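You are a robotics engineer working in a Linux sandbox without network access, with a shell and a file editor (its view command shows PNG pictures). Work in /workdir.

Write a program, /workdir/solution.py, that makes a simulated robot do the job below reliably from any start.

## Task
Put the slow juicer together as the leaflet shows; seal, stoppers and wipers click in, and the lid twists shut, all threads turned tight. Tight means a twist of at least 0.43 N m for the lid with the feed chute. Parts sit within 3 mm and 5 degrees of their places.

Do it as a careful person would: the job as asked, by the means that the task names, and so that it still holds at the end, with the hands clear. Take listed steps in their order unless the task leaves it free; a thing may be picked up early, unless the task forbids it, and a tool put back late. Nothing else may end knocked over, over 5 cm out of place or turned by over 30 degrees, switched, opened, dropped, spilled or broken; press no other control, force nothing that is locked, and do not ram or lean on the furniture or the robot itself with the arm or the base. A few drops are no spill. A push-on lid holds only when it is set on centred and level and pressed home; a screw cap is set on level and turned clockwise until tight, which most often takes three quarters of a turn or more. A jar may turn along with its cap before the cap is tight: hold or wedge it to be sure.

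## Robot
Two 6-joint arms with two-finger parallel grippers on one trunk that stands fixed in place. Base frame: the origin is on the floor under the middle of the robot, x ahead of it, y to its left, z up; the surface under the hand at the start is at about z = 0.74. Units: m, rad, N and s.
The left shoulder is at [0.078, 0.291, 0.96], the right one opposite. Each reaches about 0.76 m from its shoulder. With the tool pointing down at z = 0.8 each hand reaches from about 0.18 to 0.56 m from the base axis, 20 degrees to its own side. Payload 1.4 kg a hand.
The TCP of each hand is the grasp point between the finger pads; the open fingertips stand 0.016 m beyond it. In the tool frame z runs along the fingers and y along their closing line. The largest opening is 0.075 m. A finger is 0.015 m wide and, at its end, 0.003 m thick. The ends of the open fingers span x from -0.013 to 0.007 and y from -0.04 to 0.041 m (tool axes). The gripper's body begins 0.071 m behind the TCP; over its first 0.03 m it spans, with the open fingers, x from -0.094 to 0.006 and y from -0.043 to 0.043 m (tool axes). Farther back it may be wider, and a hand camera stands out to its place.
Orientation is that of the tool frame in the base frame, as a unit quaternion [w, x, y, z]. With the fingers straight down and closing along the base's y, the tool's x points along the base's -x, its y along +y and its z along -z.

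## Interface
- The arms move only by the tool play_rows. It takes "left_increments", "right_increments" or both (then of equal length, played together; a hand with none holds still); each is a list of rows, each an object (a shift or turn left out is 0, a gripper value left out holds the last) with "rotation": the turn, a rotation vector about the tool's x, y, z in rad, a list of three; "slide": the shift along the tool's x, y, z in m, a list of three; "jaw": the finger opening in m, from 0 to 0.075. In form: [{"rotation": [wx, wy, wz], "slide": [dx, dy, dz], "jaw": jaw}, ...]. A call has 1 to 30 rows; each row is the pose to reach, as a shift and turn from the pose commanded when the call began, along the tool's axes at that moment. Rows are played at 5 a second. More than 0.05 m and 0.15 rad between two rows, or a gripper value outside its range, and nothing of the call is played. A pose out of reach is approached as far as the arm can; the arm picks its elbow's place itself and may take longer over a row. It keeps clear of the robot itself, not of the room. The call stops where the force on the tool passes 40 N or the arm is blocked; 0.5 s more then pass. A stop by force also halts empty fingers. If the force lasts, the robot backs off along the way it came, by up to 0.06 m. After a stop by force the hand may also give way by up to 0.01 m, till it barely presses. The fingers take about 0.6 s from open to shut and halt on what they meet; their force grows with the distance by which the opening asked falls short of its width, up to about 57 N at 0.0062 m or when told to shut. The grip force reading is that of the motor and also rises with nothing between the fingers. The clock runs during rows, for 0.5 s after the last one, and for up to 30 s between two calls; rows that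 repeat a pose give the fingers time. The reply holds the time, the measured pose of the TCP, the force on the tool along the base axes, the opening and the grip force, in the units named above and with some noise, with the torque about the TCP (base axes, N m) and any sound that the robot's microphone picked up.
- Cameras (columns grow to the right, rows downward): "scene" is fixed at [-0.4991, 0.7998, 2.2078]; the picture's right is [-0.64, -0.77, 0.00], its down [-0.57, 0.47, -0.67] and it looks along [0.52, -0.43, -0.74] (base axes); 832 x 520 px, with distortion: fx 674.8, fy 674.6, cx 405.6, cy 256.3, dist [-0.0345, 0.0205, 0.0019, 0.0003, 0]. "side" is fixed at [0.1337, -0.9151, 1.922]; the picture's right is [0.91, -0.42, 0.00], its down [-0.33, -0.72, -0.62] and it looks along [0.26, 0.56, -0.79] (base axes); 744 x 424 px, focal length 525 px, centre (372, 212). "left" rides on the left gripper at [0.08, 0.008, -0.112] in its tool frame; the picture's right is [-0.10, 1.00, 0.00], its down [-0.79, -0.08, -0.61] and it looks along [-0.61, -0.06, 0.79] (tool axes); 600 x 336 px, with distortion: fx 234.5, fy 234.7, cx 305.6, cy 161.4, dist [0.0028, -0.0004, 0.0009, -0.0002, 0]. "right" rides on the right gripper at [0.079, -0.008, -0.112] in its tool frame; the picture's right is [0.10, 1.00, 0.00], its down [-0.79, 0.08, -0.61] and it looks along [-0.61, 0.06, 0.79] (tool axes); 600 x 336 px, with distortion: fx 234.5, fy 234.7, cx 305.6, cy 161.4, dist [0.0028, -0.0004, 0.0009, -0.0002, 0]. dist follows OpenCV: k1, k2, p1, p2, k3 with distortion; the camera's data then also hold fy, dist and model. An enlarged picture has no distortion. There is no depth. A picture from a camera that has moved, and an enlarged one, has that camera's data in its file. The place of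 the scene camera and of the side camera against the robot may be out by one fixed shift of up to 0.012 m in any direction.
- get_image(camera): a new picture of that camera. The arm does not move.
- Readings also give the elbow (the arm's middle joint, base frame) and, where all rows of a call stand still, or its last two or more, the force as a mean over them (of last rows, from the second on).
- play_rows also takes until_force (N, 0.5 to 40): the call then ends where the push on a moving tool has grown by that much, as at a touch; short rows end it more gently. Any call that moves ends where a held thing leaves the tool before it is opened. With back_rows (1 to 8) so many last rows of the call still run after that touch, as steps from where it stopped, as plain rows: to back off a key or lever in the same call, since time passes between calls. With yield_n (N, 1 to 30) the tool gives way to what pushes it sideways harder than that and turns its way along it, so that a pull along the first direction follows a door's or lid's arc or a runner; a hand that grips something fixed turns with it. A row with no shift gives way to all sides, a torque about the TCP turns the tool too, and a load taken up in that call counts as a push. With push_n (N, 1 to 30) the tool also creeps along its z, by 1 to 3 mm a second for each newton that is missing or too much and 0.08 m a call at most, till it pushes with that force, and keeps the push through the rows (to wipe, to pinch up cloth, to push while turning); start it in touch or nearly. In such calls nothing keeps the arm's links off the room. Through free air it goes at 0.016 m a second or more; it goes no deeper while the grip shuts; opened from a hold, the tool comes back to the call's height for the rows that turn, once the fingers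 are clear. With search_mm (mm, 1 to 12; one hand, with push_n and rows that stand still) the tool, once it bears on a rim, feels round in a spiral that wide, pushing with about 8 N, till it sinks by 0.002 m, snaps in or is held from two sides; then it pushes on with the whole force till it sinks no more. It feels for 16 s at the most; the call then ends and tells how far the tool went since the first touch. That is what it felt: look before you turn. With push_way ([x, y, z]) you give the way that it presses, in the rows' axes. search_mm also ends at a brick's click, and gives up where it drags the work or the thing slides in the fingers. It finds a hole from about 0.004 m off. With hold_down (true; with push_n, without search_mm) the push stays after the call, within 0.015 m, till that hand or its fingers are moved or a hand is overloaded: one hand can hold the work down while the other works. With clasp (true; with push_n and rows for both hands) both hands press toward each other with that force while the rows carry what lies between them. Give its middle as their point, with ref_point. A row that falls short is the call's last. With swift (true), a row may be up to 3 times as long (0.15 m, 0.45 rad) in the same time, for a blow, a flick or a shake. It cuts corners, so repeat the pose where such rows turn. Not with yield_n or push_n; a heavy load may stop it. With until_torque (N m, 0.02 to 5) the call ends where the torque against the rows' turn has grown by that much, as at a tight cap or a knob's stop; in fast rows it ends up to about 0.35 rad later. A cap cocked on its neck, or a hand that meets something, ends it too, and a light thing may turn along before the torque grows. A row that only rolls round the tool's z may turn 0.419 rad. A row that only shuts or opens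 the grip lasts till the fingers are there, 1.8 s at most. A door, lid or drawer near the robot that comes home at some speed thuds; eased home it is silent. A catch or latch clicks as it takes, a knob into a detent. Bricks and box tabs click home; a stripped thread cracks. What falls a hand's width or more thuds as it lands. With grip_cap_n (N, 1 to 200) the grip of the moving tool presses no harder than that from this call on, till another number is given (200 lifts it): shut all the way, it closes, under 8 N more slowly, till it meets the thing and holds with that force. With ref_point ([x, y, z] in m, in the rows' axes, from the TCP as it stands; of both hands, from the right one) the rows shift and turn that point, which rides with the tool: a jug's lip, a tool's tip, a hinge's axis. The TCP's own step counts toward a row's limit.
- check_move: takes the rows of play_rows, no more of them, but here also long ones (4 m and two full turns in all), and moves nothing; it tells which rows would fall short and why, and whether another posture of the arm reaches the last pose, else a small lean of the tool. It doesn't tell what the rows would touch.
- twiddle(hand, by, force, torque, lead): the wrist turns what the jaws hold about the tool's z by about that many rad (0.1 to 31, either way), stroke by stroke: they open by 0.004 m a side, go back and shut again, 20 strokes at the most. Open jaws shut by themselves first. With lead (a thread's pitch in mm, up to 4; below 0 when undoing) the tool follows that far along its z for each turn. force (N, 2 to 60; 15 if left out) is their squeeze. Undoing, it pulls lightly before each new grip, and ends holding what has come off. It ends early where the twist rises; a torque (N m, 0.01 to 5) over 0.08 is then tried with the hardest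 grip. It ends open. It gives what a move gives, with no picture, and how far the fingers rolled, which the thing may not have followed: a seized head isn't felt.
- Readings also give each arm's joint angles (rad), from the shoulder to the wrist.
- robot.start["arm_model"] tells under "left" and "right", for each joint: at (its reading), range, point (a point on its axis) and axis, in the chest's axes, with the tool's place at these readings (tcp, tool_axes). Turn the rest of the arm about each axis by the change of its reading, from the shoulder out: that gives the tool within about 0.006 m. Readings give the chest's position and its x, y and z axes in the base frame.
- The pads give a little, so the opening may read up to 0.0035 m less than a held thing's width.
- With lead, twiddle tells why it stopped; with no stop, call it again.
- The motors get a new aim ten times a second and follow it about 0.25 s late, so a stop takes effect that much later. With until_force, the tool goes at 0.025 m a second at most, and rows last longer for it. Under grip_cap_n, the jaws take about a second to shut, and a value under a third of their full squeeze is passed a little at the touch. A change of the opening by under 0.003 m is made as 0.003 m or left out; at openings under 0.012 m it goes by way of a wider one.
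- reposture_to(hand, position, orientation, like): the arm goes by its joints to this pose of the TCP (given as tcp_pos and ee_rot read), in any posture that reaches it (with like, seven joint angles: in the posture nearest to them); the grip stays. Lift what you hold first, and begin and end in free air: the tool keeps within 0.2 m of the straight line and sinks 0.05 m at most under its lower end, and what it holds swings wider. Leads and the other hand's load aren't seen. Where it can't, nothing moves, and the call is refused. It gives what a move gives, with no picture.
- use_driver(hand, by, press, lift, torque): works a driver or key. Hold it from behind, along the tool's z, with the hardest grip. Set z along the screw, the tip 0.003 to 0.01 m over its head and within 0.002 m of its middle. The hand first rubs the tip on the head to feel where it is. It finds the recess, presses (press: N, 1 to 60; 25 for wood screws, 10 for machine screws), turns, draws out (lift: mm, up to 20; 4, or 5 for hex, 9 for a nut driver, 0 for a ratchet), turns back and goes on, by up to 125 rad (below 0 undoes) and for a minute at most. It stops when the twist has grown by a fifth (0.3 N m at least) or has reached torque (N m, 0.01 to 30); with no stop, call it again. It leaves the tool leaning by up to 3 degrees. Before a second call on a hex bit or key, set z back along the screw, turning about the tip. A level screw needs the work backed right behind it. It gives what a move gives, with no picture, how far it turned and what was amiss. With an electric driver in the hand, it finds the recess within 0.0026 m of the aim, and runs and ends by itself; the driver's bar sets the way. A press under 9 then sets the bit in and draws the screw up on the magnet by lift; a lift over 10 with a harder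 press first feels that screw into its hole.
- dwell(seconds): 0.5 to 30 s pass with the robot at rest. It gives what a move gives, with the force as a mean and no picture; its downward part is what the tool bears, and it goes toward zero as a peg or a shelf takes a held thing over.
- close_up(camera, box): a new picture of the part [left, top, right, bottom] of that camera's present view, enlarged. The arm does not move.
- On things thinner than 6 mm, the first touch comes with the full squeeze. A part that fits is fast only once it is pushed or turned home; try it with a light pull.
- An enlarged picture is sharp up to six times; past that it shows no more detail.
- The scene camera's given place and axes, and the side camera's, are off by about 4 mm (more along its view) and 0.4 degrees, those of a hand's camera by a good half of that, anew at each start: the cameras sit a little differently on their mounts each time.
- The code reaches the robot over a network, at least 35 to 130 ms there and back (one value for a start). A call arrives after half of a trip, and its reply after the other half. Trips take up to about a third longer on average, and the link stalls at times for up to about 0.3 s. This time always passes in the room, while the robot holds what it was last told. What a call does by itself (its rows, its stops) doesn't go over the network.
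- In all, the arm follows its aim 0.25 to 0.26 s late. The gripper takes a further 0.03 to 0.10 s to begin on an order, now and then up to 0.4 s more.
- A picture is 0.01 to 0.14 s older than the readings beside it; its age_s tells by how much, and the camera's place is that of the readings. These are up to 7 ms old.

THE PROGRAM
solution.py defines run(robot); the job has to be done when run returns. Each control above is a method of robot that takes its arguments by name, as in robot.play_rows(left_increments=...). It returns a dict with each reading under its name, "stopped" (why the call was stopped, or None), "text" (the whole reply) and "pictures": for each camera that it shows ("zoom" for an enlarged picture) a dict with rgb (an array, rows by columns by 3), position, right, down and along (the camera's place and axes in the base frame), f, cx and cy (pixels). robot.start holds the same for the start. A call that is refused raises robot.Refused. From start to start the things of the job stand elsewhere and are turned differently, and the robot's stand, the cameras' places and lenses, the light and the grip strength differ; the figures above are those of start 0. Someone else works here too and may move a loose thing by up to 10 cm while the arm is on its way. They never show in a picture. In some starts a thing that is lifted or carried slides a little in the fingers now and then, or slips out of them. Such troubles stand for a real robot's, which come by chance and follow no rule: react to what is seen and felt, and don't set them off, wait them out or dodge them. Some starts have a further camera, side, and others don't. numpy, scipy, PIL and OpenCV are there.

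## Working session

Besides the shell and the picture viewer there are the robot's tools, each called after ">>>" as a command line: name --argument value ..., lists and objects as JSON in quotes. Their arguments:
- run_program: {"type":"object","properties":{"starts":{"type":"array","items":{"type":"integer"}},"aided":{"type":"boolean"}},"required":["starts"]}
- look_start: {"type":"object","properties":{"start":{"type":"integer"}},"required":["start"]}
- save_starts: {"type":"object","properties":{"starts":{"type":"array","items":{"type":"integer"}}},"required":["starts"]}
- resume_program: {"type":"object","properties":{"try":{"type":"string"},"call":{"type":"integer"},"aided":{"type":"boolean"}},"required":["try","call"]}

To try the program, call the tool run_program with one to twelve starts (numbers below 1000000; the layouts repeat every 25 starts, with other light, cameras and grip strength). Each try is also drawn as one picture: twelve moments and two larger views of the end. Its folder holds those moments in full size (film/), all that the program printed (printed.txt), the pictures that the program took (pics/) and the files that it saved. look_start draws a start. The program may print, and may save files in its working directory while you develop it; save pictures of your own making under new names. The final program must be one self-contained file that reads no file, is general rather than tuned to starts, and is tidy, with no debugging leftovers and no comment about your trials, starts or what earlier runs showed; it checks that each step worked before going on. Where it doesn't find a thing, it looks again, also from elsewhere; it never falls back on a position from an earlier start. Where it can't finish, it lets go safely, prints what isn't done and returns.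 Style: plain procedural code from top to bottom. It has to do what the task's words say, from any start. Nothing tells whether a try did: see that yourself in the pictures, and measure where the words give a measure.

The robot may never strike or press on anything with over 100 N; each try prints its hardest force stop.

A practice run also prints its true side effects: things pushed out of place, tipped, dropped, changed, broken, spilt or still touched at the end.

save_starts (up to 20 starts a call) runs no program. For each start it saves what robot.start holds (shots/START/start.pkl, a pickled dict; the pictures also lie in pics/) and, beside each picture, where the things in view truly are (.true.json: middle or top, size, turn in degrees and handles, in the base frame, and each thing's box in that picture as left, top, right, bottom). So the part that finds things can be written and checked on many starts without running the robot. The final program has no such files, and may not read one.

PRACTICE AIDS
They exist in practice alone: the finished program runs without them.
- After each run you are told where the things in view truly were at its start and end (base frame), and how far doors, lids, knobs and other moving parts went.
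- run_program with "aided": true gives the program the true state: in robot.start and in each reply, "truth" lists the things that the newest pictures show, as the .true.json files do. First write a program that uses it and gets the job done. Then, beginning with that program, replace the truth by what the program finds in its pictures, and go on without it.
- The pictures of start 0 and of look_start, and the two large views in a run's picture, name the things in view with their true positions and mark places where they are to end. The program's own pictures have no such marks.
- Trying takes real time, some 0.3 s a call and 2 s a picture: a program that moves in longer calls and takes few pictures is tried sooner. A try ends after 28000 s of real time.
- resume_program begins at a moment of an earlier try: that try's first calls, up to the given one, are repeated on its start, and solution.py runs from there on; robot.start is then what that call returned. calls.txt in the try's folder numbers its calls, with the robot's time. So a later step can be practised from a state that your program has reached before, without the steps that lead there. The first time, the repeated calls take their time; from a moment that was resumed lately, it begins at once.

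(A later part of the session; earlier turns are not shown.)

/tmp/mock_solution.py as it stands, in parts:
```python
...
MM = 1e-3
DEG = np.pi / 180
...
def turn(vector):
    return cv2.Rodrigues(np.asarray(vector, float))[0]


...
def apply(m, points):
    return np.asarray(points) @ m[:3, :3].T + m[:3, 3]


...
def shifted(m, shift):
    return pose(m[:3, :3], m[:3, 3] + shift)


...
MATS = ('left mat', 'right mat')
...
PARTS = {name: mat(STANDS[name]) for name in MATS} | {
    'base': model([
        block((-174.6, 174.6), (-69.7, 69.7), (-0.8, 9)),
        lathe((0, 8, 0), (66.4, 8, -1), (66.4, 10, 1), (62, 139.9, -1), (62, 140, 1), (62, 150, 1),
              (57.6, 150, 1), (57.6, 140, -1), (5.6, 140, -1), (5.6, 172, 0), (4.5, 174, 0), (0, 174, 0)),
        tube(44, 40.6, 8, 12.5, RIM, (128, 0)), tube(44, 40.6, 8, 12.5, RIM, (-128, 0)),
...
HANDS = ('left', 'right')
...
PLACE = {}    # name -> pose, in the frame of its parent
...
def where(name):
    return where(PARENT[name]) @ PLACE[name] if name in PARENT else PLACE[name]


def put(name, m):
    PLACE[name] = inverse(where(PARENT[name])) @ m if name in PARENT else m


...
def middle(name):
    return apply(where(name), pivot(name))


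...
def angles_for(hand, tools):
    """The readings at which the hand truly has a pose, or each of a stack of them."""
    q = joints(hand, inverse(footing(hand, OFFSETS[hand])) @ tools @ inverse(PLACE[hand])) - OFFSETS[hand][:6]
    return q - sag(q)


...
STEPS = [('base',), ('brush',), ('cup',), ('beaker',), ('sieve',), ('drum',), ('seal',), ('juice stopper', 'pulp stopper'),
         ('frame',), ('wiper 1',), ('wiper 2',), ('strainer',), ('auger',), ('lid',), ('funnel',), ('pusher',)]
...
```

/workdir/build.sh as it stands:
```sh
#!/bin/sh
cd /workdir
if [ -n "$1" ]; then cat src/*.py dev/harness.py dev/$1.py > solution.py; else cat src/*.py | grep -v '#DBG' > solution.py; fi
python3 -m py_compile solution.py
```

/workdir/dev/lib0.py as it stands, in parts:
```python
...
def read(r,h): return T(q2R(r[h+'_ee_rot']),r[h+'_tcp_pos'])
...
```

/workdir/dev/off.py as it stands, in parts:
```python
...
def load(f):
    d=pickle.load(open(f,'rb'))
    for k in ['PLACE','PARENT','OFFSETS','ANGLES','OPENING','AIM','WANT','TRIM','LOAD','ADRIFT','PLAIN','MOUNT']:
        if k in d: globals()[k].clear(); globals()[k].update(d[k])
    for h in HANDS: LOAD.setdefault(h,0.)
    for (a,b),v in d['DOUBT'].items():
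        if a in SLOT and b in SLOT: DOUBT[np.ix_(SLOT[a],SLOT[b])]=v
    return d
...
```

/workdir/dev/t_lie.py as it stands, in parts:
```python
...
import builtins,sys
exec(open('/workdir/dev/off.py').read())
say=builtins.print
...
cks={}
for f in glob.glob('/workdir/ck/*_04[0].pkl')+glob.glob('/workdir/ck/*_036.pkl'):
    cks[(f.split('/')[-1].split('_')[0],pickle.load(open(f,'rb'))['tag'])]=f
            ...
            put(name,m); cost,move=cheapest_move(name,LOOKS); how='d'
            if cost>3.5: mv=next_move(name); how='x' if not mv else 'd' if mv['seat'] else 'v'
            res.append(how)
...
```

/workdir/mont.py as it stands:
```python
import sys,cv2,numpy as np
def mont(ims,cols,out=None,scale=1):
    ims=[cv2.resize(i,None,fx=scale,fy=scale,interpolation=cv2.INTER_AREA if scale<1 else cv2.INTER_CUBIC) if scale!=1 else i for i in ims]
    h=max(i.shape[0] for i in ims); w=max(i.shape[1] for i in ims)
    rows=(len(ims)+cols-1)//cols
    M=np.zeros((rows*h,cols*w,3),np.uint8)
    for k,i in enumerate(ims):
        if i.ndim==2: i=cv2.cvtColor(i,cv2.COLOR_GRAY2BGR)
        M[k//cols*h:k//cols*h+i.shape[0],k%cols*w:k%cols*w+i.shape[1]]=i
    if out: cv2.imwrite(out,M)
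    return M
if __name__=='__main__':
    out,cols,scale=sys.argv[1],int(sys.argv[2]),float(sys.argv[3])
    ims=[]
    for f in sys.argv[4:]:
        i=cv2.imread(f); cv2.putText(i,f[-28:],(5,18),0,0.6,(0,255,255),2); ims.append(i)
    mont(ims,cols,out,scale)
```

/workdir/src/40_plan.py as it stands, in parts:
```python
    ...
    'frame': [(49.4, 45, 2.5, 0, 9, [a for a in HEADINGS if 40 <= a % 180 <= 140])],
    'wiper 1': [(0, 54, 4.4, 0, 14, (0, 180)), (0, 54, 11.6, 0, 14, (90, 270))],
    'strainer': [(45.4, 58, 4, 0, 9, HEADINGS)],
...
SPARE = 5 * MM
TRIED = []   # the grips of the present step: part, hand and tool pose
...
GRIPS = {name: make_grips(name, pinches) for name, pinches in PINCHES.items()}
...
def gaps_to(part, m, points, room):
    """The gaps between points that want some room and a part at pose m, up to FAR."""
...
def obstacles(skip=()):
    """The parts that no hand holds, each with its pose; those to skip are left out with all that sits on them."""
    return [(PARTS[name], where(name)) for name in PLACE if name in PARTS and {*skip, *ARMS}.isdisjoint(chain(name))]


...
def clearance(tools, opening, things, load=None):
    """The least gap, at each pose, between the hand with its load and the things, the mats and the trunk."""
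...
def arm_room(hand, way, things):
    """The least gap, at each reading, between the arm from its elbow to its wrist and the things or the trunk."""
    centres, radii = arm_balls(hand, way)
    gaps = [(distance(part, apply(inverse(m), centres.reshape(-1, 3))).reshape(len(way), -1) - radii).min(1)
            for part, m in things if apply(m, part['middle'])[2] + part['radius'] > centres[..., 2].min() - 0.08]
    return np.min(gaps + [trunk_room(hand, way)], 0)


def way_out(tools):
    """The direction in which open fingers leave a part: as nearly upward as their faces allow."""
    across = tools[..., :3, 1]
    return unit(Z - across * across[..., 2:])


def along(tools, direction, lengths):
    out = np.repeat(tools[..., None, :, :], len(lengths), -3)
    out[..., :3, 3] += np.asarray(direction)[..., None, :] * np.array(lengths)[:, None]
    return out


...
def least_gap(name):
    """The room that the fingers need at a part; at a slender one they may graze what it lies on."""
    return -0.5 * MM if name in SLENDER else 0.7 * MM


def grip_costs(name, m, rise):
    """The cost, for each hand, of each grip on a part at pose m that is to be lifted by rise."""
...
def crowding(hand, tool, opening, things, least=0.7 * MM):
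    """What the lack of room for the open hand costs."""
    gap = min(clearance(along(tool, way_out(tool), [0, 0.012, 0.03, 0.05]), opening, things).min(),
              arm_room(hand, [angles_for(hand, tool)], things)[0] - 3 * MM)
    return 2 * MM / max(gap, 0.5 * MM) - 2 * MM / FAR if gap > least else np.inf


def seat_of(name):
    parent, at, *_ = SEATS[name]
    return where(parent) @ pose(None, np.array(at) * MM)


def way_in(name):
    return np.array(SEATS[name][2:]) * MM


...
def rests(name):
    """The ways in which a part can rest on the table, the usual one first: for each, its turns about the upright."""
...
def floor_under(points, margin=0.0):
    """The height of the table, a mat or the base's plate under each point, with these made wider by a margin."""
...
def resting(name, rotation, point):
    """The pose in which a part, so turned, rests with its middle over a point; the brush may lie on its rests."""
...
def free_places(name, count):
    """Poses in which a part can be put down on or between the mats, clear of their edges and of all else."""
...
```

```bash
cd /workdir && cat > dev/t_w.py <<'E'
import builtins,sys
exec(open('/workdir/dev/off.py').read())
say=builtins.print
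def print(*a): pass
cks={}
for f in glob.glob('/workdir/ck/*_04[0].pkl')+glob.glob('/workdir/ck/*_036.pkl'):
    cks[(f.split('/')[-1].split('_')[0],pickle.load(open(f,'rb'))['tag'])]=f
tags=[s[0] for s in STEPS]
name='wiper 1'
k=[i for i,s in enumerate(STEPS) if name in s][0]
rots=rests(name)[1]
g=GRIPS[name]
say([(round(w*1000,1),round(t/DEG),round(c,1)) for w,t,c in zip(g['width'],g['tilt'],g['cost'])])
rng=np.random.default_rng(5)
for i in range(14):
    st=['81','82','83','39','57','68','78'][i%7]; load(cks[(st,tags[k-1])]); TRIED.clear()
    m0=where(name); pts=PARTS[name]['skin']
    for _ in range(200):
        p=middle(name)*0+m0[:3,3]+(where('base')[:3,3]-m0[:3,3])*rng.random()+rng.normal(size=3)*0.05
        m=resting(name,turn(rng.uniform(0,6.3)*Z)@rots[0],p)
        if 0.24<p[0]<0.65 and all(gaps_to(a,b,apply(m,pts),0*pts[:,0]).min()>0.003 for a,b in obstacles([name,*MATS])): break
    put(name,m)
    things=obstacles([name])
    def feas(m,rise,sp):
        c=grip_costs(name,m,rise); out=set(); n=np.isfinite(c).sum()
        for side,kind,kk in zip(*np.nonzero(np.isfinite(c))):
            if crowding(HANDS[side],m@g['tool'][kind,kk],g['width'][kind]+2*sp,things,least_gap(name))<np.inf: out.add((round(g['width'][kind]*1000),round(g['tilt'][kind]/DEG)))
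        return n,sorted(out)
    top,_,low=way_in(name)
    say(st,m[:3,3].round(3),m[:3,2].round(2),'floor',floor_under(m[:3,3]).round(4),'pick',feas(m,0.045,SPARE))
    if i<7: say('    seat',feas(shifted(seat_of(name),low*Z),top+0.012-low,2*MM), 'places',len(free_places(name,200)))
E
time python3 dev/t_w.py
```

```text
[(np.float64(4.4), -80, np.float64(0.3)), (np.float64(4.4), -75, np.float64(0.3)), (np.float64(4.4), -70, np.float64(0.2)), (np.float64(4.4), -65, np.float64(0.2)), (np.float64(4.4), -60, np.float64(0.2)), (np.float64(4.4), -55, np.float64(0.1)), (np.float64(4.4), -50, np.float64(0.1)), (np.float64(4.4), -45, np.float64(0.1)), (np.float64(4.4), -40, np.float64(0.1)), (np.float64(4.4), -35, np.float64(0.1)), (np.float64(4.4), -30, np.float64(0.0)), (np.float64(4.4), -25, np.float64(0.0)), (np.float64(4.4), -20, np.float64(0.0)), (np.float64(4.4), -15, np.float64(0.0)), (np.float64(4.4), -10, np.float64(0.0)), (np.float64(4.4), -5, np.float64(0.0)), (np.float64(4.4), 0, np.float64(0.0)), (np.float64(4.4), 5, np.float64(0.0)), (np.float64(4.4), 10, np.float64(0.0)), (np.float64(4.4), 15, np.float64(0.0)), (np.float64(4.4), 20, np.float64(0.0)), (np.float64(4.4), 25, np.float64(0.0)), (np.float64(4.4), 30, np.float64(0.0)), (np.float64(4.4), 35, np.float64(0.1)), (np.float64(4.4), 40, np.float64(0.1)), (np.float64(4.4), 45, np.float64(0.1)), (np.float64(4.4), 50, np.float64(0.1)), (np.float64(4.4), 55, np.float64(0.1)), (np.float64(4.4), 60, np.float64(0.2)), (np.float64(4.4), 65, np.float64(0.2)), (np.float64(4.4), 70, np.float64(0.2)), (np.float64(4.4), 75, np.float64(0.3)), (np.float64(4.4), 80, np.float64(0.3)), (np.float64(11.6), -80, np.float64(0.3)), (np.float64(11.6), -80, np.float64(1.8)), (np.float64(11.6), -75, np.float64(0.3)), (np.float64(11.6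), -75, np.float64(1.8)), (np.float64(11.6), -70, np.float64(0.2)), (np.float64(11.6), -70, np.float64(1.7)), (np.float64(11.6), -65, np.float64(0.2)), (np.float64(11.6), -65, np.float64(1.7)), (np.float64(11.6), -60, np.float64(0.2)), (np.float64(11.6), -60, np.float64(1.7)), (np.float64(11.6), -55, np.float64(0.1)), (np.float64(11.6), -55, np.float64(1.6)), (np.float64(11.6), -50, np.float64(0.1)), (np.float64(11.6), -50, np.float64(1.6)), (np.float64(11.6), -45, np.float64(0.1)), (np.float64(11.6), -45, np.float64(1.6)), (np.float64(11.6), -40, np.float64(0.1)), (np.float64(11.6), -40, np.float64(1.6)), (np.float64(11.6), -35, np.float64(0.1)), (np.float64(11.6), -35, np.float64(1.6)), (np.float64(11.6), -30, np.float64(0.0)), (np.float64(11.6), -25, np.float64(0.0)), (np.float64(11.6), -20, np.float64(0.0)), (np.float64(11.6), -15, np.float64(0.0)), (np.float64(11.6), -10, np.float64(0.0)), (np.float64(11.6), -5, np.float64(0.0)), (np.float64(11.6), 0, np.float64(0.0)), (np.float64(11.6), 5, np.float64(0.0)), (np.float64(11.6), 10, np.float64(0.0)), (np.float64(11.6), 15, np.float64(0.0)), (np.float64(11.6), 20, np.float64(0.0)), (np.float64(11.6), 25, np.float64(0.0)), (np.float64(11.6), 30, np.float64(0.0)), (np.float64(11.6), 35, np.float64(0.1)), (np.float64(11.6), 35, np.float64(1.6)), (np.float64(11.6), 40, np.float64(0.1)), (np.float64(11.6), 40, np.float64(1.6)), (np.float64(11.6), 45, np.float64(0.1)), (np.float64(11.6), 45, np.float64(1.6)), (np.float64(11.6), 50, np.float64(0.1)), (np.float64(11.6), 50, np.float64(1.6)), (np.float64(11.6), 55, np.float64(0.1)), (np.float64(11.6), 55, np.float64(1.6)), (np.float64(11.6), 60, np.float64(0.2)), (np.float64(11.6), 60, np.float64(1.7)), (np.float64(11.6), 65, np.float64(0.2)), (np.float64(11.6), 65, np.float64(1.7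)), (np.float64(11.6), 70, np.float64(0.2)), (np.float64(11.6), 70, np.float64(1.7)), (np.float64(11.6), 75, np.float64(0.3)), (np.float64(11.6), 75, np.float64(1.8)), (np.float64(11.6), 80, np.float64(0.3)), (np.float64(11.6), 80, np.float64(1.8))]
81 [0.33 0.24 0.74] [-0.81  0.59  0.  ] floor 0.74 pick (np.int64(6), [(12, -80)])
    seat (np.int64(70), [(4, 20), (4, 25), (4, 30), (4, 35), (4, 40), (4, 45), (4, 50), (4, 55), (4, 60), (4, 65), (4, 70), (4, 75), (4, 80), (12, 20), (12, 25), (12, 30), (12, 35), (12, 40), (12, 45), (12, 50), (12, 55), (12, 60), (12, 65), (12, 70), (12, 75), (12, 80)]) places 200
82 [0.22 0.25 0.75] [0.89 0.45 0.  ] floor 0.74 pick (np.int64(20), [])
    seat (np.int64(109), [(4, -45), (4, -40), (4, -35), (4, -30), (4, -25), (4, 10), (4, 15), (4, 20), (4, 25), (4, 30), (4, 35), (4, 40), (4, 45), (4, 50), (4, 55), (4, 60), (4, 65), (4, 70), (4, 75), (12, -55), (12, -50), (12, -45), (12, -40), (12, -35), (12, -30), (12, -25), (12, -20), (12, -15), (12, -10), (12, 10), (12, 15), (12, 20), (12, 25), (12, 30), (12, 35), (12, 40), (12, 45), (12, 50), (12, 55), (12, 60), (12, 65), (12, 70), (12, 75), (12, 80)]) places 200
83 [0.25 0.33 0.75] [0.95 0.3  0.  ] floor 0.7477 pick (np.int64(7), [])
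    seat (np.int64(75), [(4, 10), (4, 15), (4, 20), (4, 25), (4, 30), (4, 35), (4, 40), (4, 45), (4, 50), (4, 55), (4, 60), (4, 65), (4, 70), (4, 75), (12, 10), (12, 15), (12, 20), (12, 25), (12, 30), (12, 35), (12, 40), (12, 45), (12, 50), (12, 55), (12, 60), (12, 65), (12, 70), (12, 75), (12, 80)]) places 200
39 [0.48 0.19 0.75] [-0.67  0.74  0.  ] floor 0.7477 pick (np.int64(10), [])
    seat (np.int64(75), [(4, 25), (4, 30), (4, 35), (4, 40), (4, 45), (4, 50), (4, 55), (4, 60), (4, 65), (4, 70), (4, 75), (4, 80), (12, -50), (12, -45), (12, -40), (12, -35), (12, -30), (12, -25), (12, 40), (12, 45), (12, 50), (12, 55), (12, 60), (12, 65), (12, 70), (12, 75), (12, 80)]) places 200
57 [0.33 0.19 0.75] [-0.71  0.7   0.  ] floor 0.74 pick (np.int64(14), [(12, -60)])
    seat (np.int64(107), [(4, -45), (4, -40), (4, -35), (4, -30), (4, -25), (4, 10), (4, 15), (4, 20), (4, 25), (4, 30), (4, 35), (4, 40), (4, 45), (4, 50), (4, 55), (4, 60), (4, 65), (4, 70), (4, 75), (12, -55), (12, -50), (12, -45), (12, -40), (12, -35), (12, -30), (12, -25), (12, -20), (12, -15), (12, 10), (12, 15), (12, 20), (12, 25), (12, 30), (12, 35), (12, 40), (12, 45), (12, 50), (12, 55), (12, 60), (12, 65), (12, 70), (12, 75), (12, 80)]) places 200
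68 [0.45 0.2  0.74] [ 0.7  -0.71  0.  ] floor 0.74 pick (np.int64(0), [])
    seat (np.int64(68), [(4, 15), (4, 20), (4, 25), (4, 30), (4, 35), (4, 40), (4, 45), (4, 50), (4, 55), (4, 60), (4, 65), (4, 70), (4, 75), (4, 80), (12, 15), (12, 20), (12, 25), (12, 30), (12, 35), (12, 40), (12, 45), (12, 50), (12, 55), (12, 60), (12, 65), (12, 70), (12, 75), (12, 80)]) places 200
78 [0.32 0.38 0.75] [-0.12 -0.99  0.  ] floor 0.7477 pick (np.int64(21), [])
    seat (np.int64(105), [(4, -45), (4, -40), (4, -35), (4, -30), (4, -25), (4, -20), (4, 10), (4, 15), (4, 20), (4, 25), (4, 30), (4, 35), (4, 40), (4, 45), (4, 50), (4, 55), (4, 60), (4, 65), (4, 70), (4, 75), (4, 80), (12, -55), (12, -50), (12, -45), (12, -40), (12, -35), (12, -30), (12, -25), (12, 10), (12, 15), (12, 20), (12, 25), (12, 30), (12, 35), (12, 40), (12, 45), (12, 50), (12, 55), (12, 60), (12, 65), (12, 70), (12, 75), (12, 80)]) places 200
81 [0.46 0.38 0.75] [-0.36 -0.93  0.  ] floor 0.7477 pick (np.int64(20), [(12, -80), (12, -75), (12, -70), (12, -65), (12, -60), (12, 75), (12, 80)])
82 [0.32 0.26 0.75] [-0.4  -0.92  0.  ] floor 0.7477 pick (np.int64(25), [])
83 [0.33 0.42 0.75] [-0.86 -0.51  0.  ] floor 0.7477 pick (np.int64(6), [])
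39 [0.38 0.19 0.74] [-0.89 -0.45  0.  ] floor 0.74 pick (np.int64(25), [(12, -75), (12, -70), (12, -65), (12, -60), (12, -55), (12, -50), (12, -45), (12, -40), (12, 60), (12, 65)])
57 [0.27 0.23 0.75] [ 0.93 -0.36  0.  ] floor 0.7477 pick (np.int64(7), [])
68 [0.44 0.15 0.74] [0.35 0.94 0.  ] floor 0.74 pick (np.int64(17), [(12, -65)])
78 [0.27 0.26 0.75] [ 1.   -0.05  0.  ] floor 0.7477 pick (np.int64(6), [])
real	0m7.169s
user	0m6.529s
sys	0m0.088s
```

```bash
cd /workdir && python3 - <<'E'
s=open('dev/t_w.py').read()
s=s[:s.index("    def feas")].replace("say([(round","([(round")+'''
    c=grip_costs(name,m,0.045); rows=[]
    for side,kind,kk in zip(*np.nonzero(np.isfinite(c))):
        tool=m@g['tool'][kind,kk]; op=g['width'][kind]+2*SPARE
        tl=along(tool, way_out(tool), [0, 0.012, 0.03, 0.05])
        gaps={n:clearance(tl,op,[(PARTS[n],where(n))]).min() for n in PLACE if n in PARTS and n!=name}
        gaps['none']=clearance(tl,op,[]).min()+1e-6*-1
        gaps['arm']=arm_room(HANDS[side],[angles_for(HANDS[side],tool)],things)[0]-3*MM
        w=min(gaps,key=gaps.get); rows.append((round(gaps[w]/MM,1),w,HANDS[side][0],round(g['tilt'][kind]/DEG)))
    say(st,m[:3,3].round(3),m[:3,2].round(2),[f'{a} {b} {c}{d}' for a,b,c,d in sorted(rows)[::-1][:5]])
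'''
open('dev/t_w2.py','w').write(s)
E
python3 dev/t_w2.py
```

```text
81 [0.33 0.24 0.74] [-0.81  0.59  0.  ] ['0.2 arm l-80', '-7.4 arm l-75', '-14.3 arm l-70', '-20.4 arm l-65', '-25.7 arm l-60']
82 [0.22 0.25 0.75] [0.89 0.45 0.  ] ['-1.2 left mat l65', '-1.2 left mat l60', '-1.2 left mat l55', '-1.3 left mat l70', '-1.5 left mat l75']
83 [0.25 0.33 0.75] [0.95 0.3  0.  ] ['-3.2 strainer l75', '-3.3 strainer l65', '-3.3 strainer l60', '-3.3 strainer l55', '-3.4 strainer l80']
39 [0.48 0.19 0.75] [-0.67  0.74  0.  ] ['-0.9 left mat l-35', '-0.9 left mat l-40', '-0.9 left mat l-45', '-2.9 wiper 2 l-50', '-2.9 wiper 2 l-75']
57 [0.33 0.19 0.75] [-0.71  0.7   0.  ] ['0.1 arm l-60', '-1.2 sieve l-65', '-2.1 sieve l-70', '-3.5 left mat l-60', '-3.6 arm l-55']
68 [0.45 0.2  0.74] [ 0.7  -0.71  0.  ] []
78 [0.32 0.38 0.75] [-0.12 -0.99  0.  ] ['-2.3 strainer l-80', '-2.6 strainer l-75', '-3.0 strainer l70', '-3.3 strainer l80', '-3.4 strainer l75']
81 [0.46 0.38 0.75] [-0.36 -0.93  0.  ] ['1.9 left mat l80', '0.3 left mat l-60', '0.3 left mat l-65', '0.3 left mat l-70', '0.3 left mat l-75']
82 [0.32 0.26 0.75] [-0.4  -0.92  0.  ] ['-0.7 sieve l-75', '-0.8 sieve l-80', '-3.0 arm l-70', '-8.3 arm r-60', '-11.1 sieve r-65']
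83 [0.33 0.42 0.75] [-0.86 -0.51  0.  ] ['-4.4 arm l-80', '-12.4 arm l-75', '-19.7 arm l-70', '-26.1 arm l-65', '-31.6 arm l-60']
39 [0.38 0.19 0.74] [-0.89 -0.45  0.  ] ['2.1 none l65', '1.8 none l60', '0.9 none r-65', '0.9 none r-70', '0.9 none l-65']
57 [0.27 0.23 0.75] [ 0.93 -0.36  0.  ] ['-4.2 sieve l80', '-5.4 strainer l75', '-7.8 strainer l55', '-7.9 strainer l50', '-8.6 strainer l70']
68 [0.44 0.15 0.74] [0.35 0.94 0.  ] ['0.9 none l-65', '-1.0 sieve l-75', '-1.1 strainer l-60', '-1.4 sieve l-70', '-1.4 sieve l-80']
78 [0.27 0.26 0.75] [ 1.   -0.05  0.  ] ['-3.9 strainer l80', '-3.9 strainer l75', '-5.7 strainer l60', '-6.7 strainer l70', '-7.9 strainer l55']
```

```bash
cd /workdir && python3 - <<'E'
from dev.ed import *
sub('40',"""    'wiper 1': [(0, 54, 4.4, 0, 14, (0, 180)), (0, 54, 11.6, 0, 14, (90, 270))],""","""    'wiper 1': [(0, 54, 4.4, 0, 14, (0, 180)), (0, 54, 11.6, 0, 14, (90, 270)), (0, 0, 11.6, 180, 14, (90, 270))],""")
E
sed -i "s/how='x' if not mv else/how=('h' if hemmed_in(name) else 'x') if not mv else/" dev/t_lie.py; time python3 dev/t_lie.py 21 wiper_1; python3 dev/t_w2.py
```

```text
wiper 1        tilt    0 ddddddxdddxdddddddddd 1.4
wiper 1        tilt   90 vxhxvvvdvvdxvhxddvxxh 2.1
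81 [0.33 0.24 0.74] [-0.81  0.59  0.  ] ['0.2 arm l-80', '-2.9 left mat l80', '-2.9 left mat l75', '-3.0 left mat l70', '-3.8 left mat l65']
82 [0.22 0.25 0.75] [0.89 0.45 0.  ] ['-1.2 left mat l65', '-1.2 left mat l60', '-1.2 left mat l55', '-1.3 left mat l70', '-1.5 left mat l75']
83 [0.25 0.33 0.75] [0.95 0.3  0.  ] ['-3.2 strainer l75', '-3.3 strainer l65', '-3.3 strainer l60', '-3.3 strainer l55', '-3.4 strainer l80']
39 [0.48 0.19 0.75] [-0.67  0.74  0.  ] ['-0.9 left mat l-35', '-0.9 left mat l-40', '-0.9 left mat l-45', '-2.9 wiper 2 l-50', '-2.9 wiper 2 l-75']
57 [0.33 0.19 0.75] [-0.71  0.7   0.  ] ['0.1 arm l-60', '-1.2 sieve l-65', '-2.1 sieve l-70', '-3.5 left mat l-60', '-3.6 arm l-55']
68 [0.45 0.2  0.74] [ 0.7  -0.71  0.  ] ['0.9 none l-65', '0.9 none l-70', '0.9 none l-75', '0.9 none l-80', '0.8 none l-45']
78 [0.32 0.38 0.75] [-0.12 -0.99  0.  ] ['2.4 left mat l75', '2.3 left mat l80', '2.2 left mat l70', '1.9 left mat l65', '1.7 left mat l60']
81 [0.46 0.38 0.75] [-0.36 -0.93  0.  ] ['1.9 left mat l80', '1.9 left mat l80', '1.9 left mat l75', '1.7 left mat l70', '1.5 left mat l65']
82 [0.32 0.26 0.75] [-0.4  -0.92  0.  ] ['2.5 left mat l75', '2.4 left mat l80', '2.3 left mat l70', '2.0 left mat l65', '1.7 left mat l60']
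83 [0.33 0.42 0.75] [-0.86 -0.51  0.  ] ['2.3 left mat l75', '2.2 left mat l80', '2.1 left mat l70', '1.8 left mat l65', '1.5 left mat l60']
39 [0.38 0.19 0.74] [-0.89 -0.45  0.  ] ['2.1 none l65', '1.8 none l60', '0.9 none r-65', '0.9 none r-70', '0.9 none l-65']
57 [0.27 0.23 0.75] [ 0.93 -0.36  0.  ] ['-4.2 sieve l80', '-5.4 strainer l75', '-7.8 strainer l55', '-7.9 strainer l50', '-8.6 strainer l70']
68 [0.44 0.15 0.74] [0.35 0.94 0.  ] ['0.9 none l-65', '-1.0 sieve l-75', '-1.1 strainer l-60', '-1.4 sieve l-70', '-1.4 sieve l-80']
78 [0.27 0.26 0.75] [ 1.   -0.05  0.  ] ['-3.9 strainer l80', '-3.9 strainer l75', '-5.7 strainer l60', '-6.7 strainer l70', '-7.9 strainer l55']
real	1m13.774s
user	1m6.656s
sys	0m6.961s
```

```bash
cd /workdir && cat src/55_find.py src/90_run.py
```

```text
# ---------------------------------------------------------------- finding the parts

TOUR = [(0.30, 0.14, 1.05, -30, 20), (0.38, 0.17, 1.03, 25, 18), (0.48, 0.40, 1.02, 0, 30),
        (0.37, 0.49, 1.0, -35, 22), (0.27, 0.40, 1.07, 0, 22), (0.27, 0.36, 1.0, 0, 0)]

PATCH = 0.1
ORDER_OF_SEARCH = ('sieve', 'cup', 'strainer', 'funnel', 'auger', 'seal', 'juice stopper', 'pulp stopper',
                   'brush', 'wiper 1', 'wiper 2', 'frame', 'pusher', 'beaker', 'drum', 'lid')
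LEAST_MERIT = 0.42
PASSES = ((0.0, 4, 0.55), (1.0, 4, 0.55), (0.2, 16, 0.48))   # of a search: leeway in colour, guesses, merit that spares it
MERIT = {}        # name -> how well the pictures bore the part out when it was found
FOUND_AT = {}     # name -> where a part was first taken up
DOUBTED = set()   # parts that have been sought anew during the present step
# name -> red less green and yellow less blue, in percent of the brightness, and the brightness against a mat's
TINTS = {name: np.array(tint) for names, tint in (
    (MATS, (0, 1, 0)), (['base'], (31, 17, -80)), (['brush'], (-20, -11, -35)), (['cup', 'funnel'], (0, 0, -110)),
    (['beaker'], (-2, -1, -9)), (['sieve', 'juice stopper'], (-19, 17, -40)), (['drum', 'lid'], (1, 2, -29)),
    (['seal'], (21, 24, -33)), (['pulp stopper'], (4, 26, -15)), (['frame', 'pusher'], (-1, -2, -35)),
    (['wiper 1', 'wiper 2'], (-7, -14, -52)), (['strainer'], (0, 2, -84)), (['auger'], (10, 12, -92))) for name in names}


def painted(name):
    """Some points on the part of a thing's surface that has its colour."""
    points = PARTS[name]['skin']
    low, high = {'base': (0.03, 0.13), 'sieve': (0.022, 1), 'brush': (0, 0.088)}.get(name, (-1, 1))
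    return DICE.permutation(points[(points[:, 2] > low) & (points[:, 2] < high)])[:30]


PAINTED = {name: painted(name) for name in PARTS}


def wide_shots(camera):
    """Enlarged pictures that together show what a camera sees of the table."""
    if camera in PARENT:
        width, height = PLAIN[camera]['size'] / 2
        return [enlarge(camera, [left, 0, left + width, height]) for left in (0, width / 2, width)]
    patch = np.array(list(itertools.product((-0.17, 0.17), (-0.23, 0.23), (0, 0.06))))
    return list(filter(None, (shoot(camera, patch + [x, y, TABLE], 0.02) for x in (0.35, 0.65) for y in (-0.43, 0, 0.43))))


def remembered(shots, view):
    """Pictures just taken by a hand's camera, tied to the place where it is now."""
    PARENT[view], PLACE[view] = shots[0]['camera'], np.eye(4)
    forget(view)
    attach(view, None)
    return [dict(shot, camera=view) for shot in shots]


def tour(hand):
    """Pictures of the hand's side of the table from several places; later tours stop elsewhere than the first."""
    shots = []
    for view, stop in zip(VIEWS[hand], TOUR):
        goal = hovering(hand, *(stop + bool(MERIT) * DICE.uniform(-1, 1, 5) * [0.03, 0.04, 0.01, 20, 6]))
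        if (slack(angles_for(hand, goal)) > 0.06 and clearance([goal], WIDEST, obstacles()) >= FAR
                and travel(hand, goal, needed=False)):
            call('dwell', seconds=0.5)
            shots += remembered(wide_shots(hand + ' camera'), view)
    return shots


def likeness(shot, name):
    """How much each pixel of the picture, at a third of its size, has the colour of a part."""
    if name not in shot['fields']:
        rgb = cv2.resize(shot['rgb'], None, fx=1 / 3, fy=1 / 3, interpolation=cv2.INTER_AREA).astype(np.float32) + 5
        (red, green, blue), total = rgb.transpose(2, 0, 1), rgb.sum(2)
        tint = 100 * np.dstack([(red - green) / total, ((red + green) / 2 - blue) / total,
                                np.log(total / np.percentile(total, 75))])
        vivid = norm(TINTS[name][:2])
        miss = (tint - TINTS[name]) / [3 + 0.25 * vivid, 3 + 0.25 * vivid, 22 + vivid]
        shot['fields'][name] = np.float32(np.exp(-0.5 * norm(miss) ** 2) + 0.001)
    return shot['fields'][name]


def project_moved(shot, points, shifts):
    """The columns and rows of some points under each of many shifts."""
    camera = where(shot['camera'])
    x, y, z = (np.add.outer(np.float32(a), np.float32(b))
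               for a, b in zip((shifts @ camera[:3, :3]).T, apply(inverse(camera), points).T))
    zoom = float(shot['f']) / np.maximum(z, 1e-3)
    return x * zoom + float(shot['centre'][0]), y * zoom + float(shot['centre'][1])


def tinted(shots, name, shifts):
    """For each shift of a part: how much of it has its colour in the pictures, and how many of them show it."""
    colour, weight = 0, 0
    for shot in shots:
        columns, rows = project_moved(shot, apply(where(name), PAINTED[name]), shifts)
        found = cv2.remap(likeness(shot, name), (columns - 1) / 3, (rows - 1) / 3, cv2.INTER_NEAREST)
        colour, weight = colour + found.mean(1), weight + (found > 0).mean(1)
    return colour / (weight + 0.3), weight


def best_shots(points, shots, count):
    """The pictures that show some points best, one at most from each place."""
    offers = {}
    for shot in shots:
        pixels, depth = project(shot, points)
        inside = (depth > 0.05) & (np.abs(pixels - shot['size'] / 2) < shot['size'] / 2).all(1)
        if inside.mean() > 0.3:
            share = (~behind_robot(shot, points[inside])).sum() / len(points)
            worth = share * min(shot['f'] / depth[inside].mean(), 1500) ** 0.25
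            if share > 0.3 and worth > offers.get(shot['camera'], [0])[0]:
                offers[shot['camera']] = worth, shot
    return [shot for _, shot in sorted(offers.values(), key=lambda offer: -offer[0])[:count]]


def square(half, step):
    side = np.arange(-round(half / step), round(half / step) + 1) * step
    return np.array([(x, y, 0) for x in side for y in side])


def patches_of(shots):
    """The middles of squares that cover the table, each with the pictures that show it best."""
    spots = [np.array([x, y, TABLE]) for x in np.arange(0.22, 0.85, PATCH) for y in np.arange(-0.65, 0.7, PATCH)]
    patches = [(spot, best_shots(spot + 0.03 * Z + square(PATCH / 2, PATCH / 4), shots, 5)) for spot in spots]
    return [patch for patch in patches if patch[1]]


def vacant(name, points):
    """Which of the points on the table have room for a part, as far as the other parts go."""
    if name in MATS:
        return np.abs((points - middle('base'))[:, 1] - 0.37 * SIDE[name.split()[0]]) < 0.18
    room = np.ones(len(points), bool)
    for part, m in obstacles([name, *MATS]):
        centre, half = apply(m, part['middle']), part['box'][1][:2].min() + PARTS[name]['box'][1].min()
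        room &= (norm((points - centre)[:, :2]) > max(0.7 * half, 0.014)) | (centre[2] > MAT + 0.1)
    return room


def sweep(name, rotation, spot, half, shots, leeway):
    """Move a part, so turned, over a square of the table: the best score of its edges and colour, and its pose there."""
    step = np.clip(PARTS[name]['radius'] / 14, 3 * MM, 7 * MM)
    shifts = square(half, step)
    if name in SEATS:
        shifts[:, 2] = floor_under(spot + shifts) - floor_under(spot)
    put(name, resting(name, rotation, spot))
    edges = 0
    for shot in shots:
        points, _, normals = edge_points(shot, name, rough=True)
        at = project_moved(shot, apply(where(name), points), shifts)
        scores = agreement(shot, *at, normals, max(1, round(0.6 * step * scale_at(shot, name))))
        edges += (scores + cv2.dilate(scores.reshape(round(len(scores) ** 0.5), -1), None).ravel()) / 2
    colour, weight = tinted(shots, name, shifts)
    scores = edges / (weight + 1) * (0.25 + np.maximum(colour, leeway)) * vacant(name, spot + shifts)
    return scores.max(), resting(name, rotation, spot + shifts[np.argmax(scores)])


def foremost(offers, count, share):
    """The offer with the best score, and some more that reach a share of it."""
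    offers = sorted(offers, key=first, reverse=True)
    return offers[:1] + [offer for offer in offers[1:count] if offer[0] > share * offers[0][0]]


def guesses_for(name, rotations, patches, shots, leeway, breadth):
    """The few poses among these turns that suit the pictures best: each with its score and the pictures that show it.

    Leeway is how much of a part counts as having its colour in any case.
    """
    colours = []
    for spot, chosen in patches:
        put(name, resting(name, rotations[0], spot))
        shifts = square(PATCH / 2, 8 * MM)
        colours.append((np.maximum(tinted(chosen, name, shifts)[0], leeway) * vacant(name, spot + shifts)).max())
    some = rotations[::3 if len(rotations) > 9 else 1]
    rough = [(*max((sweep(name, rotation, spot, PATCH / 2, chosen, leeway) for rotation in some), key=first), chosen)
             for (spot, chosen), colour in zip(patches, colours) if colour >= 0.4 * max(colours)]
    guesses = []
    for score, m, chosen in foremost(rough, breadth, 2.4 / breadth):
        chosen = best_shots(apply(m, PAINTED[name]), shots, 8) or chosen
        fine = [sweep(name, rotation, apply(m, pivot(name)), 0.015, chosen, leeway) for rotation in rotations]
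        guesses += [(*guess, chosen) for k, guess in enumerate(fine)
                    if guess[0] >= max(fine[k - 1][0], fine[(k + 1) % len(fine)][0])]
    return foremost(guesses, breadth, 3 / breadth)


def slant_doubt(name, m):
    """How far, in degrees, a part at pose m may lean because its foot is on a mat's edge."""
    points = apply(m, PARTS[name]['skin'])
    foot = points[points[:, 2] < points[:, 2].min() + 3 * MM]
    on_edge = name in SEATS and np.ptp([floor_under(foot, margin) for margin in (-8 * MM, 8 * MM)]) > 0
    return 0.7 + on_edge * 0.6 * np.arctan2(MAT - TABLE, norm(np.ptp(foot, axis=0)) / 1.4) / DEG


def appraise(name, shots):
    """Fit a part from where it is taken to be. Gives the merit of its edges and colour, and the fit."""
    result, before = fit([(shots[k], name) for k in DICE.permutation(len(shots))]), PLACE[name]
    put(name, result['where'][name])
    colour = tinted(shots, name, np.zeros((1, 3)))[0][0]
    PLACE[name] = before
    result['colour'] = colour  #DBG
    return np.average(result['support'], weights=result['count'] + 1) + 0.3 * colour - 2 * max(0.09 - colour, 0), result


def coincides(name, m):
    """Whether a part at pose m would be where another one is."""
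    points = apply(m, PAINTED[name])
    return name in SEATS and any((gaps_to(part, at, points, 0 * points[:, 0]) < 3 * MM).mean() > 0.6
                                 for part, at in obstacles([name, 'base', *MATS]))


def try_pose(name, m, shots):
    """Fit a part from a guess. Gives its merit, the fit, and the prior that goes with it."""
    slant = slant_doubt(name, m) + 3 * (m[2, 2] < 0.9) if name in SEATS else 0.15 + 0.4 * (name == 'base')
    prior = m, (4, 4, 0.5 + 0.4 * slant) if name in SEATS else (10, 10, 0.7), (slant, slant, 6)
    assume(name, *prior)
    merit, result = appraise(name, shots)
    return merit - 0.4 * coincides(name, result['where'][name]), result, prior


def hints_for(mat):
    """Poses of a mat that are worth a try: its present one, and those that bring its stands under their parts."""
    names, spot = IN_STANDS[mat]
    known = [middle(name) * [1, 1, 0] + TABLE * Z for name in names if name in PLACE and name not in FOUND_AT]
    yaws = (-8, 0, 8) * (len(known) == len(names))
    return [where(mat)] + [standing(np.mean(known, 0), yaw * DEG) @ pose(None, -MM * np.r_[spot, 0]) for yaw in yaws]


def locate(name, patches, shots, hints=()):
    """Seek a part on some patches of the table and at some poses, and take it to be at the best find."""
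    offers, may_lie = [], name in LIE_DOWN or name in FOUND_AT
    for (leeway, breadth, enough), (rank, rotations) in itertools.product(PASSES, enumerate(rests(name))):
        if offers and max(map(first, offers)) > (0.9 if may_lie and not leeway else enough):
            break
        guesses = guesses_for(name, rotations, patches, shots, leeway, breadth)
        for _, m, chosen in guesses[:1] + guesses:
            merit, *found = try_pose(name, m, chosen)
            print('   guess', name, rank, round(merit, 2), round(found[0]['colour'], 2), middle(name), found[0]['support'])  #DBG
            offers.append((merit - 0.12 * (rank > 0 and not may_lie), *found, chosen))
    MERIT[name], result, prior, chosen = max(offers, key=first)
    tries = [try_pose(name, m, chosen) for m in hints]
    m = result['where'][name]
    yaws = (0, 180, 180) if name in ('base', 'drum') or abs(m[2, 2]) < 0.9 else range(0, LOOKS.get(name, 0), 12)
    tries += [try_pose(name, turned(m, yaw * DEG * Z, apply(m, pivot(name))), chosen) for yaw in yaws]
    print('flip', name, MERIT[name], np.array([t[0] for t in tries]))  #DBG
    MERIT[name], result, prior = max(tries + [(MERIT[name], result, prior)], key=first)
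    assume(name, *prior)
    if name in MATS:
        put(name, result['where'][name])
    elif MERIT[name] >= LEAST_MERIT:
        take_over(result)
    print('located', name, round(MERIT[name], 2), round(result['colour'], 2), middle(name) / MM, 'tilt', round(angle_between(Z, where(name)[:3, 2]) / DEG), 'yaw', round(heading(where(name)[:3, 0]) / DEG))  #DBG


def locate_again(name, shots):
    """Seek a part anew, close to where it is taken to be."""
    spot = middle(name) * [1, 1, 0] + TABLE * Z
    chosen = best_shots(apply(where(name), PAINTED[name]), shots, 5)
    if chosen:
        locate(name, [(spot, chosen)], shots, hints_for(name) if name in MATS else ())


def find_base(shots):
    """Find the base, and by it the errors of the places from which the pictures were taken."""
    few = [shot for shot in shots if MERIT or shot['camera'] in (*fixed_cameras(), VIEWS['left'][0])]
    locate('base', patches_of(few), few)
    for camera in dict.fromkeys(shot['camera'] for shot in shots):
        measure([(shot, 'base') for shot in shots if shot['camera'] == camera])
    locate_again('base', shots)


def close_shots(name):
    """Pictures of a part from close by, from two sides."""
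    hands = [hand for hand in sorted(HANDS, key=lambda hand: -SIDE[hand] * middle(name)[1]) if not held_by(hand)]
    hand, points, ray, shots = hands[0], apply(where(name), PAINTED[name]), None, []
    for view in VIEWS[hand][len(TOUR):]:
        if aim_camera(hand, points, ray, distances=(0.2, 0.26, 0.32), skip=[name]):
            call('dwell', seconds=0.5)
            shot = shoot(hand + ' camera', points, 0.025)
            shots += remembered([shot], view) if shot else []
            ray = unit(where(hand + ' camera')[:3, 3] - middle(name))
    go_home(hand)
    return shots


def in_place(name, shots, share):
    """Whether the pictures, as far as they show its place, bear a part out by a share of its former merit."""
    chosen = best_shots(apply(where(name), PAINTED[name]), shots, 4)
    chosen = [shot for shot in chosen if len(edge_points(shot, name)[0]) > 25]
    if not chosen:
        return True
    kept = DOUBT.copy()
    loosen(name, (1, 1, 0.3), (0.3, 0.3, 1))
    merit, result = appraise(name, chosen)
    N['placed'] = N.get('placed', '') + f' {name[:6]}:{merit / MERIT[name]:.2f}' * int(merit < 0.85 * MERIT[name])  #DBG
    if merit > max(share * MERIT[name], LEAST_MERIT) and norm(result['where'][name][:3, 3] - where(name)[:3, 3]) > 2 * MM:
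        take_over(result)
    else:
        DOUBT[:] = kept
    return merit > share * MERIT[name]


def check_table(hands, names=('base', *ORDER_OF_SEARCH)):
    """See from where the hands are that none of the loose parts has been moved."""
    shots = [shot for camera in fixed_cameras() + [hand + ' camera' for hand in hands] for shot in wide_shots(camera)]
    moved = [name for name in names if name not in PARENT and name not in DOUBTED and not in_place(name, shots, 0.55)]
    print('table', N.pop('placed', ''))  #DBG
    DOUBTED.update(moved)
    if moved:
        raise Setback(f'the {moved[0]} is not where it was')


def survey():
    """Look the whole table over: check the loose parts that are known, and seek the others."""
    for hand in HANDS:
        travel(hand, resting_pose(hand, 0.35), needed=False)
    shots = [shot for camera in fixed_cameras() for shot in wide_shots(camera)]
    for hand in HANDS:
        shots += [] if held_by(hand) else tour(hand)
        go_home(hand)
    if MERIT.get('base', 0) < LEAST_MERIT or not in_place('base', shots, 0.75):
        find_base(shots)
        if MERIT['base'] < LEAST_MERIT:
            raise Setback('the base is not to be seen')
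    sought = [name for name in MATS + ORDER_OF_SEARCH
              if name not in PLACE or not (name in PARENT or name in MATS or in_place(name, shots, 0.75))]
    print('survey', N.pop('placed', ''), sought)  #DBG
    patches = patches_of(shots)
    for name in sought:
        lose(name)
    for name in sought:
        locate(name, patches, shots)
    for mat in MATS:
        before = middle(mat)
        locate_again(mat, shots)
        for name in sought if norm(middle(mat) - before) > 0.01 else ():
            if name in SEATS and norm(middle(name) - middle(mat)) < 0.3:
                locate_again(name, shots)
    for name in sought:
        if name in SEATS and (MERIT[name] < 0.62 or where(name)[2, 2] < np.cos(4 * DEG) and name != 'brush'):
            locate_again(name, shots + close_shots(name))
    unseen = [name for name in sought if name in SEATS and MERIT[name] < LEAST_MERIT]
    for name in unseen:
        lose(name)
    if unseen:
        raise Setback(f'the {unseen[0]} is not to be seen')

# ---------------------------------------------------------------- the job

STEPS = [('base',), ('brush',), ('cup',), ('beaker',), ('sieve',), ('drum',), ('seal',), ('juice stopper', 'pulp stopper'),
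         ('frame',), ('wiper 1',), ('wiper 2',), ('strainer',), ('auger',), ('lid',), ('funnel',), ('pusher',)]
ATTEMPTS = 7


def get_clear():
    """Draw the hands up and away from whatever they are at; a held part comes along."""
    for hand in HANDS:
        WANT[hand], name = ANGLES[hand], held_by(hand)
        if name:
            review_grip(hand)
        if not held_by(hand):
            LOAD[hand] = 0.0
            follow({hand: [WANT[hand]] * 3}, jaws={hand: OPENING[hand] + 6 * MM})
    for hand in HANDS:
        name, things = held_by(hand), obstacles()
        for _ in range(5):
            tool = tool_at(hand, WANT[hand])
            above = shifted(tool, 0.025 * Z) if name else backed_off(tool, 0.025)
            if clearance([tool], OPENING[hand], things, name) > 0.012 or slack(angles_for(hand, above)) < 0.03:
                break
            follow({hand: straight(hand, above, 0.009)}, tremble=0.7)


def do_step(names):
    if names == ('base',):
        return place_base()
    for name in names:
        set_in(name)
    if names[0] in TOUCHES:
        click_in(names)
    if names == ('lid',):
        twist_lid()


def put_all_aside():
    for hand in filter(held_by, HANDS):
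        put_aside(hand)


def carry_out(names):
    """Do a step; after a setback, look the table over and try again. Tells whether it is done."""
    for notes in (HEARD, TRIED, DOUBTED):
        notes.clear()
    for attempt in range(ATTEMPTS):
        try:
            if attempt:
                get_clear()
            if attempt or not MERIT:
                survey()
            if attempt % 2 == 0:
                put_all_aside()
            do_step(names)
            return True
        except Setback as setback:
            print(f'Setback: {setback}.')
    return False


def give_up(steps):
    """Let go safely, and tell what is not done."""
    for action in (get_clear, put_all_aside, lambda: go_home(*HANDS)):
        try:
            action()
        except Setback as setback:
            print(f'Setback: {setback}.')
    print('Not done:', ', '.join(name for names in steps for name in names))


def run(robot):
    begin(robot)
    for hand in HANDS:
        see_fingers(hand)
    for number, names in enumerate(STEPS):
        if not carry_out(names):
            return give_up(STEPS[number:])
    print('The juicer is put together.')
```

```bash
cd /workdir && (./mk.sh 20 26 29 34 35 37 41 42 33 31 > /tmp/mk_out.txt 2>&1 &); cat mk.sh
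```

```text
#!/bin/sh
# mk.sh seeds... : mock in two processes (layout = seed%25; seed>=25: random offsets and jitter)
cd /workdir; cat src/*.py dev/harness.py dev/m8.py > /tmp/mock_solution.py; echo "$@" | tr ' ' '\n' | xargs -P2 -n4 python3 dev/mock.py > /tmp/m1.txt 2>&1
grep -v "sim.*limit 0" /tmp/m1.txt | cut -c1-150 | uniq -c | head -${LINES_:-40}; echo "runs $(grep -c ' sim ' /tmp/m1.txt), mean sim $(awk '/ sim /{s+=$3;n++}END{print s/n}' /tmp/m1.txt), cpu $(awk '/ sim /{s+=$7;n++}END{print s/n}' /tmp/m1.txt)"
```

```bash
cd /workdir && sleep 240; cat /tmp/mk_out.txt; pgrep -f mock.py
```

```text
      2 20 made room
runs 10, mean sim 975.6, cpu 33
```

```bash
cd /workdir && ./build.sh && cp solution.py old/final_051.py && grep -c DBG solution.py; wc -l solution.py
```

```text
0
2698 solution.py
```

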